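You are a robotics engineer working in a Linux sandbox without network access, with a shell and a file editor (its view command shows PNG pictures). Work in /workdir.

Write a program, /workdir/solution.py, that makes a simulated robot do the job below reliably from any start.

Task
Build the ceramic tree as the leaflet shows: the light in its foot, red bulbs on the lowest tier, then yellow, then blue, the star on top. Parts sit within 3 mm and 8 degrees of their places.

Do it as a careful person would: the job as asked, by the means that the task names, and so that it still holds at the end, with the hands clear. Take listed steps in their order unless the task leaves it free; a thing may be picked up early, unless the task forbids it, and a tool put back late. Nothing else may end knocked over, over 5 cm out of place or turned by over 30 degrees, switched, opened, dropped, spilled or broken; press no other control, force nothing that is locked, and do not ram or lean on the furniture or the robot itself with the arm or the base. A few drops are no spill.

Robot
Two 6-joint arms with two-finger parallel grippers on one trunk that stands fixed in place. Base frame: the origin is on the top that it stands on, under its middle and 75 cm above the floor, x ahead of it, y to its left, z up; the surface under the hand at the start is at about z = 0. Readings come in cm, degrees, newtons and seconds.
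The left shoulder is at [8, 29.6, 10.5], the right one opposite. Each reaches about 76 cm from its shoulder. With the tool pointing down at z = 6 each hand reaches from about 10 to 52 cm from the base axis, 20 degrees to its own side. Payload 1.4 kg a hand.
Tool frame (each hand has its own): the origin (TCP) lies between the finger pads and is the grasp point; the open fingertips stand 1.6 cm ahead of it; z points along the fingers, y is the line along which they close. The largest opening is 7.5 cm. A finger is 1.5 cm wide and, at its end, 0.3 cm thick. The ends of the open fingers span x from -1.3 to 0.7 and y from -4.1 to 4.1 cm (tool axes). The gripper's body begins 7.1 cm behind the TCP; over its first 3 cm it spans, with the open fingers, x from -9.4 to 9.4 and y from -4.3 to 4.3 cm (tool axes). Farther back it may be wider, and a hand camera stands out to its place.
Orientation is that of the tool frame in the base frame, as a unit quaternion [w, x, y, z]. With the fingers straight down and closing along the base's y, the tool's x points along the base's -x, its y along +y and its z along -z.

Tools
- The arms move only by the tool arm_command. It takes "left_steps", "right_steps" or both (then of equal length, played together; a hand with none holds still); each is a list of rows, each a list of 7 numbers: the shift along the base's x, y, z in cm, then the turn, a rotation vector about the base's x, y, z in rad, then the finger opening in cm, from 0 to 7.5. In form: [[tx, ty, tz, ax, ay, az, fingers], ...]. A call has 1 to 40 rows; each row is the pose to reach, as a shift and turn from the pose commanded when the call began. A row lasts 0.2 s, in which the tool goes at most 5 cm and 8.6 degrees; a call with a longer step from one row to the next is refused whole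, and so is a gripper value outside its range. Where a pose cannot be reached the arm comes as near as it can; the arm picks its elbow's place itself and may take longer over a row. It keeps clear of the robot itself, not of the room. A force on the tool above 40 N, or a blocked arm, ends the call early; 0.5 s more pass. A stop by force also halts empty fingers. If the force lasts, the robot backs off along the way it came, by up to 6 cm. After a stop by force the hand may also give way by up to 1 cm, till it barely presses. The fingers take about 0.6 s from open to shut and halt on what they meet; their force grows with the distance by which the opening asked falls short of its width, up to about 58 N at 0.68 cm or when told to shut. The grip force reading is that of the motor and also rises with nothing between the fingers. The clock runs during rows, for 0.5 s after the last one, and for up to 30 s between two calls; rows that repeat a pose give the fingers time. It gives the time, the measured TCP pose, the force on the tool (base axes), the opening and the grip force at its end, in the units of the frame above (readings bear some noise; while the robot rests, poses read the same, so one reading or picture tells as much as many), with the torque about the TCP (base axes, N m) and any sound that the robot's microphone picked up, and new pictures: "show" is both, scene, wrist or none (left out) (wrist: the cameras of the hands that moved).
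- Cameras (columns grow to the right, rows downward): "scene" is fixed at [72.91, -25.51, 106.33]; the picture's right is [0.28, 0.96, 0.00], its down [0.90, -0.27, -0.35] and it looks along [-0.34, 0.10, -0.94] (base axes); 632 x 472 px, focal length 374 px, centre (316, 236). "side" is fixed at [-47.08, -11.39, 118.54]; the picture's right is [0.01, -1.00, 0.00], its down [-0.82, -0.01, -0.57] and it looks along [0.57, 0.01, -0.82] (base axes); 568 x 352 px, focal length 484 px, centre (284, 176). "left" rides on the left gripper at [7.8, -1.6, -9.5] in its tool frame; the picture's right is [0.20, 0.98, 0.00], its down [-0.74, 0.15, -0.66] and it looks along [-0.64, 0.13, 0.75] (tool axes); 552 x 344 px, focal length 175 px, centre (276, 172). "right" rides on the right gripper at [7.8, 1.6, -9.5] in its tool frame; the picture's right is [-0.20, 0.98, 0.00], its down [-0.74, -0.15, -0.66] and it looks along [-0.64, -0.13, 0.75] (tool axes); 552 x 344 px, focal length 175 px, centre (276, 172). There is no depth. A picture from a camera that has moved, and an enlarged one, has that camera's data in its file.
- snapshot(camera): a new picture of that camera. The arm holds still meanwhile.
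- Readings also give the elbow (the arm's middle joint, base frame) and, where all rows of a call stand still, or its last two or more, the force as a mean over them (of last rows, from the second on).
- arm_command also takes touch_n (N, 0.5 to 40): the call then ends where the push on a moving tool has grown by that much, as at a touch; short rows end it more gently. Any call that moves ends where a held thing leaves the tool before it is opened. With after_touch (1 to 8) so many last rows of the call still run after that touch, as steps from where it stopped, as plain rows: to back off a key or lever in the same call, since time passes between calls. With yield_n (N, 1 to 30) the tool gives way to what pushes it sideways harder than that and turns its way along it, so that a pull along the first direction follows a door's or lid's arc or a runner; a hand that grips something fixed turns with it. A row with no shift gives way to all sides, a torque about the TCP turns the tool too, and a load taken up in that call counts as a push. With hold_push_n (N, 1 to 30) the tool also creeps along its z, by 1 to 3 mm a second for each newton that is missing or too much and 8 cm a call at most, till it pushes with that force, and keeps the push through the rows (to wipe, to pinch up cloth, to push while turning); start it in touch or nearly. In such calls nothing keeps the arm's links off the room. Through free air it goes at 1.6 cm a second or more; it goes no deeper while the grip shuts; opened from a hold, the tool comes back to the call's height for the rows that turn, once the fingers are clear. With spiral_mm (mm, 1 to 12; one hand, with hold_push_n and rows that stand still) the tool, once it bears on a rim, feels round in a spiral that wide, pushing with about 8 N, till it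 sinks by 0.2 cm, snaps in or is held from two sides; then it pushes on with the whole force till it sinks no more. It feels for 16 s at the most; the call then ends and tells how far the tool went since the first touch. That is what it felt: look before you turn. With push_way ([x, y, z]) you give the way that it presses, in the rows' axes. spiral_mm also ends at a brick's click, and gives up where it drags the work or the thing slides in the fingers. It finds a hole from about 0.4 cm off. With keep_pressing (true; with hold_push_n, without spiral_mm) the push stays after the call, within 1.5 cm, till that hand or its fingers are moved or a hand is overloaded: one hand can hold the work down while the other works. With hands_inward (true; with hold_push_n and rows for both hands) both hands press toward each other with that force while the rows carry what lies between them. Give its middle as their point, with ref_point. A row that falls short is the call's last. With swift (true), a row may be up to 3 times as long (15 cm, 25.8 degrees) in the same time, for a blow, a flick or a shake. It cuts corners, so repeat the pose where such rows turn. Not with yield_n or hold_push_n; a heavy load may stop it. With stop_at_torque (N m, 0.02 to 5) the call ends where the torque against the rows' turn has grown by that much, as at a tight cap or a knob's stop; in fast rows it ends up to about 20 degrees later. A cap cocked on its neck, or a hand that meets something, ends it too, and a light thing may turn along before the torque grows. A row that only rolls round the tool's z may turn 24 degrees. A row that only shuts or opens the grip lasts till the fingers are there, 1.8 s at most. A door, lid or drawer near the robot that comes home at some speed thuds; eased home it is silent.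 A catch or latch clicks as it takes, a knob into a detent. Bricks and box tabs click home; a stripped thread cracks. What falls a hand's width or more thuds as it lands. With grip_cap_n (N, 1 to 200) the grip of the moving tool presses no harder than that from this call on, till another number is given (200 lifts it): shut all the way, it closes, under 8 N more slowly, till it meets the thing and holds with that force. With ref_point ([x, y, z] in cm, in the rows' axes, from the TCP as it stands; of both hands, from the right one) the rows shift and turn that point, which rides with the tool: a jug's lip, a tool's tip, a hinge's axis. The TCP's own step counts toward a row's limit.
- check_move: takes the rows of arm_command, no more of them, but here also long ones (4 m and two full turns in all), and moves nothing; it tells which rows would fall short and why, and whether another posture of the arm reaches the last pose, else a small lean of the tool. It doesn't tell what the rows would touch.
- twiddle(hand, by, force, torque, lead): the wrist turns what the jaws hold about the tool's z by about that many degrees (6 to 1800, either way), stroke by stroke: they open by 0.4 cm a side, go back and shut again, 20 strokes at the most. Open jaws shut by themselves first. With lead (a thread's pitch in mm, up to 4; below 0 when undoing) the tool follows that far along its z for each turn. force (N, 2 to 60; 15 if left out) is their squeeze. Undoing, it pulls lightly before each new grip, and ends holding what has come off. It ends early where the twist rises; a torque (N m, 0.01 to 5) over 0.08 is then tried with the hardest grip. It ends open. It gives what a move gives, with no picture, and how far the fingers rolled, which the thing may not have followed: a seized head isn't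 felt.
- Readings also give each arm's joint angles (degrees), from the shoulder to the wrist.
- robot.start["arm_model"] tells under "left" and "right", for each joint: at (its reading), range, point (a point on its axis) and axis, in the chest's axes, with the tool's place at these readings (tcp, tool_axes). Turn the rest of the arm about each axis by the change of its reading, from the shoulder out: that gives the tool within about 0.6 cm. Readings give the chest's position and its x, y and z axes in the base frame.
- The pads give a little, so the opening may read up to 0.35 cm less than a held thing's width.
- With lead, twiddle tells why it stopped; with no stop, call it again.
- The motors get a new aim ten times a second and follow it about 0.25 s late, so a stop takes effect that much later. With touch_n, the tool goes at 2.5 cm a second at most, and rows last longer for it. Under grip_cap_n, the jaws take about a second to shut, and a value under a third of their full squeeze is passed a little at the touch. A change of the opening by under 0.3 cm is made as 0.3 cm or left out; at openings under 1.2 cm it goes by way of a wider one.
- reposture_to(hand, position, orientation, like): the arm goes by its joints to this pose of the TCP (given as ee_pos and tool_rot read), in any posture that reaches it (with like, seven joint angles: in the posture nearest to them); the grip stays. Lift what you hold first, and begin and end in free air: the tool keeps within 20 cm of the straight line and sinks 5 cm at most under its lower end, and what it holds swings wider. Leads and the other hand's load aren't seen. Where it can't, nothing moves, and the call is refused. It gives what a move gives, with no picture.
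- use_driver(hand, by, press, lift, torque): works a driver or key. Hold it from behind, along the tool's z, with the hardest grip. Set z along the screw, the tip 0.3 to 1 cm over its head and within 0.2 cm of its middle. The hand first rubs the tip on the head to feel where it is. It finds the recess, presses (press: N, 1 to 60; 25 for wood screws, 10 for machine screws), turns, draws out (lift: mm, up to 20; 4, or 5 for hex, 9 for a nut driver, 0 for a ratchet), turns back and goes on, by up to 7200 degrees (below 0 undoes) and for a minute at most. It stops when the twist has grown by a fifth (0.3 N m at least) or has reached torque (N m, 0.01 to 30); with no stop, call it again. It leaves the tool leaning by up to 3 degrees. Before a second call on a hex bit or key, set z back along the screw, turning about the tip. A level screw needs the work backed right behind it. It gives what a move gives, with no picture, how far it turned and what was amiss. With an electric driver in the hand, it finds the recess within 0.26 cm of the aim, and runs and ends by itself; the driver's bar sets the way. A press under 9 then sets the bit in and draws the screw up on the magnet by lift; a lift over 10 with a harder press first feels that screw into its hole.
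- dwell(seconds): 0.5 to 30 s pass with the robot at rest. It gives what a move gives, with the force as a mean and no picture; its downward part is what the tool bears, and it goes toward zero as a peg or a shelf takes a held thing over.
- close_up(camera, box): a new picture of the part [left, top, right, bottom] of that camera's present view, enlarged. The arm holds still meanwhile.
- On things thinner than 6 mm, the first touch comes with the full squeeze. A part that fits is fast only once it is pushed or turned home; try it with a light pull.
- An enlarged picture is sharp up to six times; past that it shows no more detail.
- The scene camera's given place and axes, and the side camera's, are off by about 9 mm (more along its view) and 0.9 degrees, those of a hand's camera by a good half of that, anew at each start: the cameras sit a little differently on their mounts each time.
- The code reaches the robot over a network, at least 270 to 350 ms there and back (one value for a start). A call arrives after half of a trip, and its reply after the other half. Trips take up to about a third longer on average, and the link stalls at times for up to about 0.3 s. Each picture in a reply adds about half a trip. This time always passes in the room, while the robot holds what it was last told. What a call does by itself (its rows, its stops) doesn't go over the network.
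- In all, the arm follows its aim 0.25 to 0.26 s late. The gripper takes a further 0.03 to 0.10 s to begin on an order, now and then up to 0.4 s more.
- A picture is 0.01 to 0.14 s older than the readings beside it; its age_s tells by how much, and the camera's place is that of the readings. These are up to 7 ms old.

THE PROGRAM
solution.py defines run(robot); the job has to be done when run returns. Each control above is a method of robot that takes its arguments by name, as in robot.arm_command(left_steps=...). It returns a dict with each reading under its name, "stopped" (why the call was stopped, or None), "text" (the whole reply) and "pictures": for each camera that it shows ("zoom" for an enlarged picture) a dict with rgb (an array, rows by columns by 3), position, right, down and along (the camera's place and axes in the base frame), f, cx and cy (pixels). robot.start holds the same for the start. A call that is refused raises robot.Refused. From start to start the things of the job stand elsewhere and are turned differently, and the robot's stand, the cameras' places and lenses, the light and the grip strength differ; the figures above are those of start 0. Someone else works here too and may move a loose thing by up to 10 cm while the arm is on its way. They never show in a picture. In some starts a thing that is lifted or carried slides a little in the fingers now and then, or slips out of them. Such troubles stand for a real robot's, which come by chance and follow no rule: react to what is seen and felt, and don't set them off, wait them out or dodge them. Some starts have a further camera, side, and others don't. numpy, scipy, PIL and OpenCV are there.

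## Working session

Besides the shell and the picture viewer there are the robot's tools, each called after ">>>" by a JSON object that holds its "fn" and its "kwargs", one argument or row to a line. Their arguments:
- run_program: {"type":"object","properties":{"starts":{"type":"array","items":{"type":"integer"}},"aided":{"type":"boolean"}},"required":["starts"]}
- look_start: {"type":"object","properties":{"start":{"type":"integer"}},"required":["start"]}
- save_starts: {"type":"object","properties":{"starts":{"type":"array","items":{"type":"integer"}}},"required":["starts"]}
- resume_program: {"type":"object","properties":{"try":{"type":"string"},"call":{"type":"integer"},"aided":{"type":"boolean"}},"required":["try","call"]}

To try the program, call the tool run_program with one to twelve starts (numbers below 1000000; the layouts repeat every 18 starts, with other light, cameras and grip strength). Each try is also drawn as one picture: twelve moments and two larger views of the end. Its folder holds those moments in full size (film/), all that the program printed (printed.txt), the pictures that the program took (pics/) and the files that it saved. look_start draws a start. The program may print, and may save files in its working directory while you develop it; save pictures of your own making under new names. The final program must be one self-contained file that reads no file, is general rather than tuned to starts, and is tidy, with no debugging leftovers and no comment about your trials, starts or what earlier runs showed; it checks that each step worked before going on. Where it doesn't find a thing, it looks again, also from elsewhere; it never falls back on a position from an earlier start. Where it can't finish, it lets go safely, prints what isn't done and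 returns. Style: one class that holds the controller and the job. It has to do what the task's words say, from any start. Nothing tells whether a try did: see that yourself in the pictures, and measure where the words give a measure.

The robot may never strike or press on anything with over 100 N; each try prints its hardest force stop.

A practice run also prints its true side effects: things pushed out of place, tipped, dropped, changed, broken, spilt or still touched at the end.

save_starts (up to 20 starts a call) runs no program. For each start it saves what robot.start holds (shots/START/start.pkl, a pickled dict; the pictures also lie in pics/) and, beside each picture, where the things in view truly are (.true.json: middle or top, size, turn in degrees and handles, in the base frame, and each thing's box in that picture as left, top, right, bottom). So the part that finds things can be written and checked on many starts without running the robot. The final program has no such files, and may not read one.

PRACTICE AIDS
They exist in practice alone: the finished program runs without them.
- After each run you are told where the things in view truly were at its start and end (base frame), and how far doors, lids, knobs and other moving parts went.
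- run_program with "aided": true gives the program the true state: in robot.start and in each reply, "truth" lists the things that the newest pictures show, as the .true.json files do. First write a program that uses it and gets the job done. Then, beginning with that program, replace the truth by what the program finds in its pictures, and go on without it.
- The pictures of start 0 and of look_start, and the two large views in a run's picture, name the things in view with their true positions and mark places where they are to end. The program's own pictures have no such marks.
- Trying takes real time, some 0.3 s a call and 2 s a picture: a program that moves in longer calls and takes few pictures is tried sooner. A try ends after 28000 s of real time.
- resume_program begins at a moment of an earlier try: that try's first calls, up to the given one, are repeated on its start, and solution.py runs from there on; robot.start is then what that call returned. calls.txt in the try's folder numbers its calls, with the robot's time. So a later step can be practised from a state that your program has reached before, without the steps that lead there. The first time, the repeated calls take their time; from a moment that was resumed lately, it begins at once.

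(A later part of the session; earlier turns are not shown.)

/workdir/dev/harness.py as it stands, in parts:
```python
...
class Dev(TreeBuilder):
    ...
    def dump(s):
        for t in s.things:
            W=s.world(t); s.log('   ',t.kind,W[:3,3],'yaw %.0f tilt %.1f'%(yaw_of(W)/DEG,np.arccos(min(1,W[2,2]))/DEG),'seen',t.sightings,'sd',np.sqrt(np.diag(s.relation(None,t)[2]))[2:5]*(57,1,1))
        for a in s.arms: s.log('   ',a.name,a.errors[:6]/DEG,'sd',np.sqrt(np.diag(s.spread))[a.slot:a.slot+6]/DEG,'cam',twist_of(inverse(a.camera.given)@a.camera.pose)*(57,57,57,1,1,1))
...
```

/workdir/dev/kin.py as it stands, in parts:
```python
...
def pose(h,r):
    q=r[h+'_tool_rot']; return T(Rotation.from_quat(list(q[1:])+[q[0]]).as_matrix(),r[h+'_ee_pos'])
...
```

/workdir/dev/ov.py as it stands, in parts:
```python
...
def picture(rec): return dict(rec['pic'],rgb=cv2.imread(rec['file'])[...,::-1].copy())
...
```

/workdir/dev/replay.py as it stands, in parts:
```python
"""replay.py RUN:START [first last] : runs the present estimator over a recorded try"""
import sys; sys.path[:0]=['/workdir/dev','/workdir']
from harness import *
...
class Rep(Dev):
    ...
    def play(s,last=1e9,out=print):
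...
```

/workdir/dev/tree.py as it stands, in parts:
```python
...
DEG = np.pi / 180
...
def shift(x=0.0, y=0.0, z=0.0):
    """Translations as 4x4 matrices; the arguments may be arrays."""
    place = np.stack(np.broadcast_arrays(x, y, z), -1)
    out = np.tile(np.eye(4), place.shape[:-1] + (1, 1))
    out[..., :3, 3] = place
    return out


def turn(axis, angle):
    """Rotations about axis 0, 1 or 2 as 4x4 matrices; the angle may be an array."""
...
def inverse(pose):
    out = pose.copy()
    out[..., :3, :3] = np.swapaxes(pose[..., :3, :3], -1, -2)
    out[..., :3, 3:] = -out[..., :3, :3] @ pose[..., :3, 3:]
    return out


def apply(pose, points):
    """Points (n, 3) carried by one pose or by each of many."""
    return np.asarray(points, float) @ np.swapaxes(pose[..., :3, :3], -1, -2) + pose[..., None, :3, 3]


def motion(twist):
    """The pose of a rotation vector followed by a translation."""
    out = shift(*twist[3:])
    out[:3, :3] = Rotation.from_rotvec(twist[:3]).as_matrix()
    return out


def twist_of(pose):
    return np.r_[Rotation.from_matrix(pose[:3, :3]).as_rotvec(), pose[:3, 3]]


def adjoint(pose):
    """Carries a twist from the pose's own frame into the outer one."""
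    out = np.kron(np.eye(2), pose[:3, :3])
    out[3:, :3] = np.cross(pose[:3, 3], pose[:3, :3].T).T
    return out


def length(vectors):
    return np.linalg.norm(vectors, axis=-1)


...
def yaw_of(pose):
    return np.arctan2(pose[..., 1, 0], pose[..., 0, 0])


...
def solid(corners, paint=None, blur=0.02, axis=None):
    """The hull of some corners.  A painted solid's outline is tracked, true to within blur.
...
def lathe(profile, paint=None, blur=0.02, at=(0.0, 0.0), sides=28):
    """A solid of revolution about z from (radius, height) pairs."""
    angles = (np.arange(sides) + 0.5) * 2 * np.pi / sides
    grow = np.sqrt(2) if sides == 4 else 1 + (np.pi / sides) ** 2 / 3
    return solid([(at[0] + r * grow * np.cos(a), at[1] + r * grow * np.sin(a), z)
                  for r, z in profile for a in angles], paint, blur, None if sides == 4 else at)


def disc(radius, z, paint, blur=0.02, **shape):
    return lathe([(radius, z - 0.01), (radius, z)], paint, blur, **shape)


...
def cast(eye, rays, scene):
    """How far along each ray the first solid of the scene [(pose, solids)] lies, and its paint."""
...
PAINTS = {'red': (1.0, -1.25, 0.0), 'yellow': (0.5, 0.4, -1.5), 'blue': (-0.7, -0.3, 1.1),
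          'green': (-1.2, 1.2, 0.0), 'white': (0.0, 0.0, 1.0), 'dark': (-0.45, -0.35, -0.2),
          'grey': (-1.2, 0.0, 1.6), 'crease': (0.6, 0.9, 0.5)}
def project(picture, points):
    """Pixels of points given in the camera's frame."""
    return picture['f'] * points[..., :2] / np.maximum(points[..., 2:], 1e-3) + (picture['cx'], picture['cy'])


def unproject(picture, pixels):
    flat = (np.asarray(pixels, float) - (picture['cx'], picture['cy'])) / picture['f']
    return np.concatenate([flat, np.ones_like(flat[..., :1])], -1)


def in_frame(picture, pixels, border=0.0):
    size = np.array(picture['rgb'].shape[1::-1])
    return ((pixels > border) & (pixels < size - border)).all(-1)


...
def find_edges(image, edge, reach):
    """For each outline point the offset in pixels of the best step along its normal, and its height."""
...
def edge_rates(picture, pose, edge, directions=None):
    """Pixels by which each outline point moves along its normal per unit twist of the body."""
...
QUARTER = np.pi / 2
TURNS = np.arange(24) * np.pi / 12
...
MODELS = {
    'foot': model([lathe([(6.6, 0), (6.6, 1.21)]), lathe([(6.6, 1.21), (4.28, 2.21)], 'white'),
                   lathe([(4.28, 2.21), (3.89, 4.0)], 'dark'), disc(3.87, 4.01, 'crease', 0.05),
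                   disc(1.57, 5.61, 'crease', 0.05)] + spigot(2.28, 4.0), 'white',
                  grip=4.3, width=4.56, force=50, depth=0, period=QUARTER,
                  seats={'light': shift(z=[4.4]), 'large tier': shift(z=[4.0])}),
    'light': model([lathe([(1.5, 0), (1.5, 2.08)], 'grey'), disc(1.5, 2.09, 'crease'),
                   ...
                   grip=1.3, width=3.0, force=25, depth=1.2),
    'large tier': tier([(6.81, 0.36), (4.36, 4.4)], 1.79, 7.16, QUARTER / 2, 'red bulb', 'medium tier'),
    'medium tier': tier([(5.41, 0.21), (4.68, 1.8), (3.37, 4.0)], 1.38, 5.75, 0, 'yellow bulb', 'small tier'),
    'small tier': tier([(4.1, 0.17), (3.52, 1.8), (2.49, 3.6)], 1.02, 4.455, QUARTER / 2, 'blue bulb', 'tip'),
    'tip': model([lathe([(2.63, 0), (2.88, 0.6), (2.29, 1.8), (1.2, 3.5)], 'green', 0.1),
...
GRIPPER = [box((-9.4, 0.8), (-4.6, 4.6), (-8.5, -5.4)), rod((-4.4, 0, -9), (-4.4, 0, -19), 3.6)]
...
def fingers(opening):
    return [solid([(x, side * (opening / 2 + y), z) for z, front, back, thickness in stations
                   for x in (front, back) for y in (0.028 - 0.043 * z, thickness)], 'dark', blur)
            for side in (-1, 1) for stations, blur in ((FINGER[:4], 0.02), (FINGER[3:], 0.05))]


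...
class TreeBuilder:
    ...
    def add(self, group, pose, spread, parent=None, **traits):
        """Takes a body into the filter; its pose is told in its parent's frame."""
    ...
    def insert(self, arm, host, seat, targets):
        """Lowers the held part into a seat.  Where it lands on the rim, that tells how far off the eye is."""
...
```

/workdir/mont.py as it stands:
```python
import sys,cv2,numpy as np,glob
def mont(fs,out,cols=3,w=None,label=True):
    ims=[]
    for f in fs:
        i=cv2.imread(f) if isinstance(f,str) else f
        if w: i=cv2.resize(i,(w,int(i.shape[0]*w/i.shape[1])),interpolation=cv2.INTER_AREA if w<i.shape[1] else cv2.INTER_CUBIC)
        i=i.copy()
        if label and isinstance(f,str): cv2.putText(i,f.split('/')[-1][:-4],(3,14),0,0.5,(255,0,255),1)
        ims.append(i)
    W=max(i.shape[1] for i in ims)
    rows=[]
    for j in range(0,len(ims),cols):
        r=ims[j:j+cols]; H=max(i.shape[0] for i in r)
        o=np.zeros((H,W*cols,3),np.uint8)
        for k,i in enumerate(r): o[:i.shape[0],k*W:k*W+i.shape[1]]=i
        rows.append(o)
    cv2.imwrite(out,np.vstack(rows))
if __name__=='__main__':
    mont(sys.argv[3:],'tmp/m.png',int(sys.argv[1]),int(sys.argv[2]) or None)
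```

View /workdir/tmp/m.png

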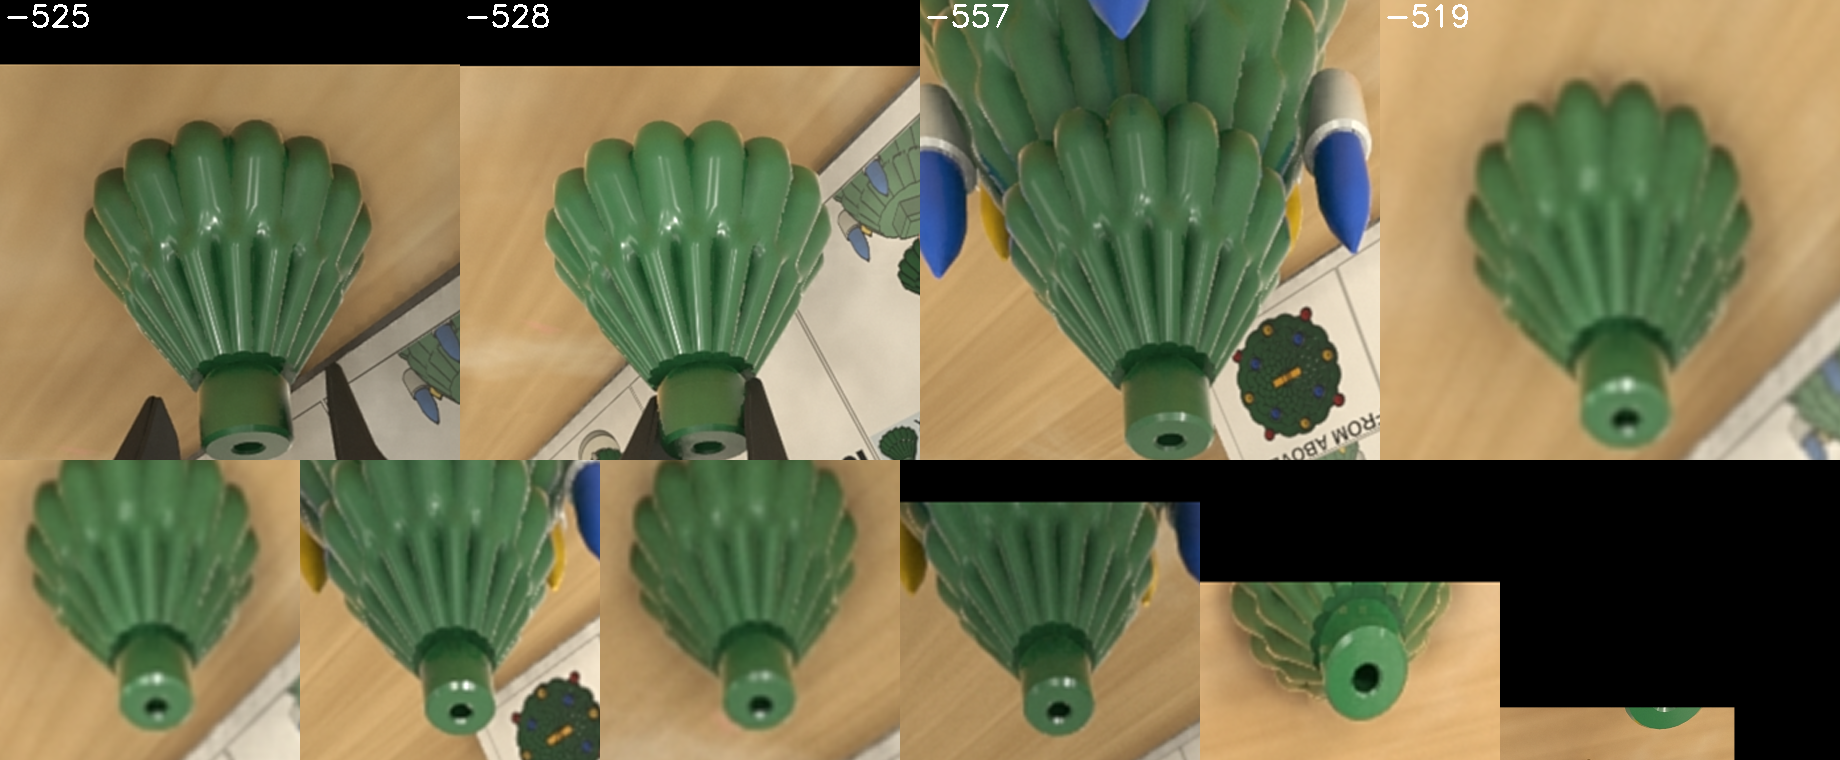

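```bash
cd /workdir/dev; cat > fit2.py <<'E'
"""bundle adjustment of the shapes over replay samples"""
import sys; sys.path[:0]=['/workdir/dev','/workdir']
from tree import *
import tree,pickle,glob,os,time
from mont import mont
np.set_printoptions(precision=3,suppress=True,linewidth=170)
P0=dict(so=.78,sz=1.8,sc=.1,sb=.2,sh=.275,shz=0.,LR=7.16,MR=5.75,SR=4.455,Lr0=6.81,Lz0=.36,Lr1=5.9,Lr2=4.36,Mr0=5.41,Mz0=.21,Mr1=4.68,Mr2=3.37,Sr0=4.1,Sz0=.17,Sr1=3.52,Sr2=2.49,
 Lh=1.79,Mh=1.38,Sh=1.02,spc=.22,spd=.04,spe=.24,pe=.146,pc=.16,pr=.231,pl=1.07,b0=.6,b1=.6,z1=2.27,b2=.47,z2=2.87,b3=.08,seat=.73,
 f0=6.6,fz0=1.21,f1=4.28,fz1=2.21,f2=3.89,f3=3.87,f4=1.57,fh=2.28,lr=1.5,lz=2.08,lr2=1.5,d0=.79,d1=.58,dz=2.34,d2=.15,
 R0=2.2,a0=.42,R1=2.4,a1=.5,tz1=.5,R2=1.85,a2=.4,u0=2.2,uz=1.9,u1=1.2,tz=3.5,tn=.89,tc=.1,th=.29,thz=5.05,
 ss=.52,ssz=.95,sz0=2.95,sr=1.98,sv=.94,st=.36,sseat=4.1)
FIX=dict()
def quick(c,paint=None,blur=.02,axis=None): return SimpleNamespace(corners=np.asarray(c,float),paint=paint,blur=blur,axis=axis)
def make(P,fast=False):
    keep=tree.solid
    if fast: tree.solid=quick
    try: return make0(SimpleNamespace(**P))
    finally: tree.solid=keep
def make0(p):
    def spig(h,f): t=f+1.6; return [lathe([(h,f),(h,t-p.spc),(h-p.spc,t)],'crease',.05,sides=4),disc(h+p.spd,t-p.spe,'crease',.05,sides=4)]
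    def tier(prof,h,ring,ph):
        pl=ring*np.c_[np.cos(ph+TURNS[::6]),np.sin(ph+TURNS[::6])]; s=[lathe([(prof[0][0]-.35,0)]+prof,'green',.1)]+spig(h,prof[-1][1])
        for at in pl: s+=[lathe([(p.so,p.sb),(p.so,p.sz-p.sc),(p.so-p.sc,p.sz)],'white',at=at),disc(p.sh,p.sz+.005,'dark',at=at)]
        return s,shift(*pl.T,p.seat)
    peg=lambda c:lathe([(p.pe,0),(p.pr,p.pc),(p.pr,p.pl)],c)
    M={};S={}
    M['large tier'],S['red bulb']=tier([(p.Lr0,p.Lz0),(p.Lr1,2.0),(p.Lr2,4.4)],p.Lh,p.LR,QUARTER/2)
    M['medium tier'],S['yellow bulb']=tier([(p.Mr0,p.Mz0),(p.Mr1,1.8),(p.Mr2,4.)],p.Mh,p.MR,0)
    M['small tier'],S['blue bulb']=tier([(p.Sr0,p.Sz0),(p.Sr1,1.8),(p.Sr2,3.6)],p.Sh,p.SR,QUARTER/2)
    for k,z in(('large tier',4),('medium tier',4.4),('small tier',4),('tip',3.6),('light',4.4),('star',p.sseat)): S[k]=shift(z=[z])
    for c in('red','yellow','blue'): M[c+' bulb']=[peg(c),lathe([(p.b0,p.pl),(p.b1,p.z1),(p.b2,p.z2),(p.b3,3.7)],c)]
    M['foot']=[lathe([(p.f0,0),(p.f0,p.fz0)]),lathe([(p.f0,p.fz0),(p.f1,p.fz1)],'white'),lathe([(p.f1,p.fz1),(p.f2,4.)],'dark'),disc(p.f3,4.01,'crease',.05),disc(p.f4,5.61,'crease',.05)]+spig(p.fh,4.)
    M['light']=[lathe([(p.lr,0),(p.lr,p.lz)],'grey'),disc(p.lr2,p.lz+.01,'crease'),lathe([(p.d0,p.lz),(p.d1,p.dz),(p.d2,2.6)],'yellow',.05)]
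    A=np.arange(12)*np.pi/6
    lobe=np.array([(R+a*np.cos(t),a*np.sin(t),z) for R,a,z in((p.R0,p.a0,0),(p.R1,p.a1,p.tz1),(p.R2,p.a2,1.8)) for t in A])
    M['tip']=[tree.solid(apply(turn(2,k*np.pi/8),lobe),'green',.03) for k in range(16)]+[lathe([(p.u0,p.uz),(p.u1,p.tz)],'green',.05),lathe([(p.tn,p.tz),(p.tn,5.1-p.tc),(p.tn-p.tc,5.1)],'crease'),disc(p.th,5.105,'dark')]
    M['star']=[peg('yellow'),lathe([(p.ss,p.ssz),(p.ss,2.5)],'yellow')]
    for a in np.arange(5)*72*DEG:
        kite=[(r*np.sin(a+s),p.sz0+r*np.cos(a+s)) for r,s in((0,0),(p.sr,0),(p.sv,-36*DEG),(p.sv,36*DEG))]
        M['star'].append(tree.solid([(x,y,z) for x,z in kite for y in(-p.st,p.st)],'yellow',.03))
    return M,S
def outl(picture,pose,solids,scene,hand):
    rows=[]
    for number,piece in enumerate(solids):
        corners=apply(pose,piece.corners)
        if piece.paint is None or corners[:,2].min()<1: continue
        px=project(picture,corners); first=cv2.convexHull(px.astype(np.float32),returnPoints=False)[:,0]; second=np.roll(first,-1); sides=px[second]-px[first]
        run=np.r_[0,np.cumsum(length(sides))]; count=int(np.clip(run[-1]/5,8,70)); along=(np.arange(count)+.5)*run[-1]/count; k=np.searchsorted(run,along)-1; sh=(along-run[k])/(run[k+1]-run[k])
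        pt=piece.corners[first[k]]+sh[:,None]*(piece.corners[second[k]]-piece.corners[first[k]]); nr=sides[k,::-1]*(1,-1)/length(sides[k])[:,None]
        base=sum(len(q.corners) for q in solids[:number])
        rows.append(np.c_[pt,nr,np.full(count,number),pt[:,:2] if piece.axis is None else np.tile(piece.axis,(count,1)),base+first[k],base+second[k],sh])
    if not rows: return None
    rows=np.vstack(rows); paint=np.array([q.paint for q in solids],object)[rows[:,5].astype(int)]; pts=apply(pose,rows[:,:3]); px=project(picture,pts)
    ok=in_frame(picture,px,3); rows,paint,pts,px=rows[ok],paint[ok],pts[ok],px[ok]
    if len(rows)<10: return None
    rays=unproject(picture,px+rows[:,3:5]*np.maximum(1,.06*picture['f']/pts[:,2:])); depth,behind=cast(np.zeros(3),rays,scene+[(pose,solids)])
    keep=(depth>length(pts)-.25)&((behind!=paint)|(paint=='crease'))&(cast(np.zeros(3),rays,[hand])[0]>length(pts)+1)
    rows,paint=rows[keep],paint[keep]
    if len(rows)<10: return None
    return SimpleNamespace(rows=rows,points=rows[:,:3],normals=rows[:,3:5],levers=rows[:,6:8],pixels=px[keep],paint=paint,scale=picture['f']/pts[keep,2],unsigned=paint=='crease',blur=np.array([q.blur for q in solids])[rows[:,5].astype(int)],weights=np.array([PAINTS[q] for q in paint]).reshape(-1,3))
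def load(tags,every=1):
    V=[]
    for tag in tags:
        for s in pickle.load(open('/workdir/tmp/samples_%s.pkl'%tag,'rb'))[::every]:
            s['tag']=tag; s['pic']=dict(s['rec']['pic'],rgb=cv2.imread(s['rec']['file'])[...,::-1].copy()); s['hand']=(s['hand'][0],fingers(s['hand'][1])+GRIPPER); V.append(s)
    return V
class BA:
    def __init__(s,V,P):
        s.V=V; s.P=dict(P); s.play={}; s.seatof={}; M,S=make(P)
        for v in V:
            v['roots']={}; by={b['id']:b for b in v['bodies']}
            for b in v['bodies']:
                ch=b['chain']; b['links']=[]
                k=0
                while k+1<len(ch) and by[ch[k][0]]['seated']:
                    key=(v['tag'],ch[k][0]); b['links'].insert(0,key)
                    if key not in s.play:
                        num=length(S[ch[k][1]][:,:3,3]-ch[k][2][:3,3]).argmin(); s.seatof[key]=(ch[k][1],num); s.play[key]=turn(2,yaw_of(ch[k][2]))
                    k+=1
                b['root']=ch[k][0]; v['roots'][b['root']]=by[b['root']]['pose'].copy()
            v['roots0']={k:p.copy() for k,p in v['roots'].items()}
        s.play0={k:p.copy() for k,p in s.play.items()}
    def poses(s,v,b,S):
        T=[v['roots'][b['root']]]
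        for key in b['links']: kind,num=s.seatof[key]; T.append(T[-1]@S[kind][num]@s.play[key])
        return T
    def step(s,names,width,kinds=None,grow=True):
        P=s.P; M,S=make(P); D={n:make(dict(P,**{n:P[n]+.01}),True) for n in names}; cat=lambda L:np.vstack([q.corners for q in L])
        dC={k:np.stack([(cat(D[n][0][k])-cat(M[k]))/.01 for n in names],-1) for k in M}; dS={k:np.stack([(D[n][1][k]-S[k])[:,:3,3]/.01 for n in names],-1) for k in S}
        keys=list(s.play); G=[(t,p) for t in sorted({v['tag'] for v in s.V}) for p in PAINTS if p!='crease']; N=len(names)+6*len(keys)+len(G); obs=[]
        for v in s.V:
            im=None; T={b['id']:s.poses(v,b,S) for b in v['bodies']}; sol=lambda b:M.get(b['kind'],MODELS[b['kind']].solids)
            for root in v['roots']:
                rows=[]
                for b in v['bodies']:
                    if b['root']!=root or not b['ok'] or b['kind'] not in M or v['pic']['f']/b['pose'][2,3]<14 or (kinds and b['kind'] not in kinds): continue
                    if im is None: im=cv2.GaussianBlur(v['pic']['rgb'].astype(np.float32),(0,0),.6)
                    Tb=T[b['id']]; e=outl(v['pic'],Tb[-1],M[b['kind']],[(T[o['id']][-1],sol(o)) for o in v['bodies'] if o is not b]+[v['hand']],v['hand'])
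                    if e is None: continue
                    off,h=find_edges(im,e,1+np.hypot(width,2*e.blur)*e.scale); R=edge_rates(v['pic'],Tb[-1],e); r=e.rows; J=np.zeros((len(R),N)); C=dC[b['kind']]
                    J[:,:len(names)]=np.einsum('ni,nik->nk',R[:,3:],C[r[:,8].astype(int)]*(1-r[:,10,None,None])+C[r[:,9].astype(int)]*r[:,10,None,None])
                    for i,key in enumerate(b['links']):
                        Ri=R@adjoint(inverse(Tb[-1])@Tb[i+1]); j=len(names)+6*keys.index(key); J[:,j:j+6]=Ri; kind,num=s.seatof[key]
                        J[:,:len(names)]+=(R@adjoint(inverse(Tb[-1])@Tb[i]))[:,3:]@dS[kind][num]
                    for i,(t,p) in enumerate(G):
                        if t==v['tag']: J[:,N-len(G)+i]=e.paint==p
                    w=np.sqrt(np.clip(h/20,0,1))/np.hypot(.35,e.blur*e.scale); rows.append((J*w[:,None],(R@adjoint(inverse(Tb[-1])@Tb[0]))*w[:,None],off*w,b['kind'],r[:,5],w,e.scale))
                if rows:
                    J=np.vstack([r[0] for r in rows]); cols=np.flatnonzero(abs(J).sum(0)); kind=[b['kind'] for b in v['bodies'] if b['id']==root][0]; held=[b['held'] for b in v['bodies'] if b['id']==root][0]
                    obs.append(dict(v=v,root=root,cols=cols,J=J[:,cols],K=np.vstack([r[1] for r in rows]),y=np.concatenate([r[2] for r in rows]),d=np.zeros(6),parts=[r[3:] for r in rows],
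                                    pr=np.diag(1/np.array([.02 if held else .006]*2+[.1,.25,.25,.25])**2),d0=twist_of(inverse(v['roots'][root])@v['roots0'][root])))
        sd=np.r_[[.2]*len(names),np.concatenate([[.03,.03,.1,.03,.03,.01] if s.seatof[k][0][-4:] in('bulb','star') else [.004,.004,.1,.06,.06,.01] for k in keys]),[.3 if grow else 1e-4]*len(G)]
        x0=np.r_[[P0[n]-P[n] for n in names],np.concatenate([twist_of(inverse(s.play[k])@s.play0[k]) for k in keys]),np.zeros(len(G))]; x=np.zeros(N)
        for t in(6,4,3,2,2,2):
            H=np.diag(1/sd**2); g=x0/sd**2
            for o in obs:
                o['res']=o['y']-o['J']@x[o['cols']]-o['K']@o['d']; w=.1/(1+(o['res']/t)**2)**2; A=(o['K'].T*w); o['Ci']=np.linalg.inv(A@o['K']+o['pr']); o['B']=A@o['J']; o['b']=A@o['y']+o['pr']@o['d0']
                H[np.ix_(o['cols'],o['cols'])]+=(o['J'].T*w)@o['J']-o['B'].T@o['Ci']@o['B']; g[o['cols']]+=(o['J'].T*w)@o['y']-o['B'].T@o['Ci']@o['b']
            x=np.linalg.solve(H,g)
            for o in obs: o['d']=o['Ci']@(o['b']-o['B']@x[o['cols']])
        for j,n in enumerate(names): P[n]+=x[j]
        for j,k in enumerate(keys): s.play[k]=s.play[k]@motion(x[len(names)+6*j:][:6])
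        for o in obs: o['v']['roots'][o['root']]=o['v']['roots'][o['root']]@motion(o['d'])
        s.sd=dict(zip(names,np.sqrt(np.diag(np.linalg.inv(H))))); s.obs=obs; s.grow=dict(zip(G,x[-len(G):].round(2)))
        print('obs',len(obs),'median',np.median(abs(np.concatenate([o['res'] for o in obs]))).round(3),'max step',abs(x[:len(names)]).max().round(3),flush=True)
    def lobes(s):
        M,S=make(s.P); done=set()
        for v in s.V[::-1]:
            for b in v['bodies']:
                if b['kind']!='tip' or not b['ok'] or (b['links'] and b['links'][-1] in done): continue
                T=s.poses(v,b,S)[-1]
                if v['pic']['f']/T[2,3]<14: continue
                im=cv2.GaussianBlur(v['pic']['rgb'].astype(np.float32),(0,0),.6); sc=[]
                for a in np.arange(8)*np.pi/64:
                    e=outl(v['pic'],T@turn(2,a),M['tip'],[v['hand']],v['hand'])
                    if e is None: sc.append(9); continue
                    off,h=find_edges(im,e,1+.25*e.scale); m=(e.rows[:,5]<16)&(h>15); R=edge_rates(v['pic'],T@turn(2,a),e)[m][:,3:]; r=off[m]-R@np.linalg.lstsq(R,off[m],rcond=1e-1)[0]; sc.append(np.mean(abs(r)/e.scale[m]) if m.sum()>10 else 9)
                a=turn(2,np.argmin(sc)*np.pi/64)
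                if b['links']: k=b['links'][-1]; s.play[k]=s.play[k]@a; s.play0[k]=s.play[k].copy(); done.add(k)
                else: v['roots'][b['id']]=v['roots'][b['id']]@a; v['roots0'][b['id']]=v['roots'][b['id']].copy()
if __name__=='__main__':
    V=load(sys.argv[1:]); B=BA(V,P0); B.lobes(); names=[n for n in P0 if n not in('shz','thz')]
    for w in(.2,.15,.1,.06,.06): B.step(names,w)
    print(' '.join('%s=%.3f(%.0f)'%(n,B.P[n],B.sd[n]*1000) for n in names)); print({k:float(v) for k,v in B.grow.items()})
    for v in V: v.pop('pic')
    pickle.dump((B.P,B.V,B.play,B.seatof),open('/workdir/tmp/ba.pkl','wb'))
E
export OMP_NUM_THREADS=1 OPENBLAS_NUM_THREADS=1; time python3 fit2.py 15_11 15_14 15_7
```

```text
obs 1157 median 0.354 max step 0.16
obs 1154 median 0.326 max step 0.117
obs 1155 median 0.315 max step 0.021
obs 1155 median 0.308 max step 0.013
obs 1155 median 0.307 max step 0.007
so=0.772(2) sz=1.751(5) sc=0.032(3) sb=0.261(6) sh=0.286(3) LR=7.186(6) MR=5.790(5) SR=4.486(5) Lr0=6.867(11) Lz0=0.360(23) Lr1=5.920(27) Lr2=4.420(20) Mr0=5.493(13) Mz0=0.278(24) Mr1=4.760(17) Mr2=3.411(15) Sr0=4.194(16) Sz0=0.253(33) Sr1=3.524(19) Sr2=2.512(19) Lh=1.789(5) Mh=1.387(4) Sh=1.030(4) spc=0.251(9) spd=0.029(3) spe=0.278(5) pe=0.157(6) pc=0.173(11) pr=0.239(2) pl=1.071(6) b0=0.590(2) b1=0.598(2) z1=2.248(14) b2=0.475(5) z2=2.847(13) b3=0.097(3) seat=0.696(8) f0=6.621(8) fz0=1.181(12) f1=4.299(9) fz1=2.151(20) f2=3.908(9) f3=3.897(9) f4=1.578(8) fh=2.284(7) lr=1.507(7) lz=2.076(10) lr2=1.505(6) d0=0.802(8) d1=0.653(57) dz=2.263(51) d2=0.034(96) R0=2.508(16) a0=0.449(15) R1=2.522(47) a1=0.513(45) tz1=0.498(15) R2=1.821(138) a2=0.396(137) u0=2.184(34) uz=1.905(63) u1=1.156(17) tz=3.467(8) tn=0.873(5) tc=0.075(13) th=0.312(9) ss=0.510(10) ssz=1.005(33) sz0=3.045(34) sr=1.951(15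) sv=0.908(32) st=0.385(11) sseat=4.100(200)
{('15_11', 'red'): -0.57, ('15_11', 'yellow'): -0.52, ('15_11', 'blue'): -0.31, ('15_11', 'green'): -0.01, ('15_11', 'white'): 0.11, ('15_11', 'dark'): -0.41, ('15_11', 'grey'): 0.07, ('15_14', 'red'): -0.51, ('15_14', 'yellow'): -0.53, ('15_14', 'blue'): -0.42, ('15_14', 'green'): -0.16, ('15_14', 'white'): 0.09, ('15_14', 'dark'): -0.32, ('15_14', 'grey'): 0.11, ('15_7', 'red'): -0.39, ('15_7', 'yellow'): -0.48, ('15_7', 'blue'): -0.35, ('15_7', 'green'): 0.03, ('15_7', 'white'): 0.11, ('15_7', 'dark'): -0.38, ('15_7', 'grey'): 0.14}
real	0m41.534s
user	0m38.705s
sys	0m2.529s
```

```bash
cd /workdir/dev; cat > fit2v.py <<'E'
from fit2 import *
P,V,play,seatof=pickle.load(open('/workdir/tmp/ba.pkl','rb')); B=BA.__new__(BA); B.P,B.V,B.play,B.seatof=P,V,play,seatof; M,S=make(P); ims=[]
for a in sys.argv[1:]:
    tag,n,kind,half=a.split(','); v=[v for v in V if v['tag']==tag and v['n']==int(n)][0]; pic=dict(v['rec']['pic'],rgb=cv2.imread(v['rec']['file'])[...,::-1].copy())
    T={b['id']:B.poses(v,b,S)[-1] for b in v['bodies']}; b=[b for b in v['bodies'] if b['kind'].startswith(kind) and b['ok']][0]; pose=T[b['id']]
    u=project(pic,apply(pose,[[0,0,MODELS[b['kind']].height/2]])[0]); k=230/(float(half)*pic['f']/pose[2,3])
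    im=cv2.warpAffine(pic['rgb'][...,::-1],np.float32([[k,0,230-k*(u[0]-.5)],[0,k,230-k*(u[1]-.5)]]),(460,460),flags=cv2.INTER_CUBIC)
    e=outl(pic,pose,M[b['kind']],[(T[o['id']],M.get(o['kind'],MODELS[o['kind']].solids)) for o in v['bodies'] if o is not b]+[v['hand']],v['hand'])
    for q in e.pixels: cv2.circle(im,tuple(int(a) for a in((q-u)*k+230)*16),20,(255,0,255),-1,cv2.LINE_AA,4)
    ims.append(im)
mont(ims,'/workdir/tmp/m.png',4,460)
E
python3 fit2v.py 15_11,525,tip,3.6 15_11,538,tip,3.6 15_14,623,tip,3.6 15_11,574,tip,3.6 15_11,574,star,3 15_11,565,star,3 15_11,236,medium,7 15_11,236,yellow,2.2
```

```text
(no output)
```

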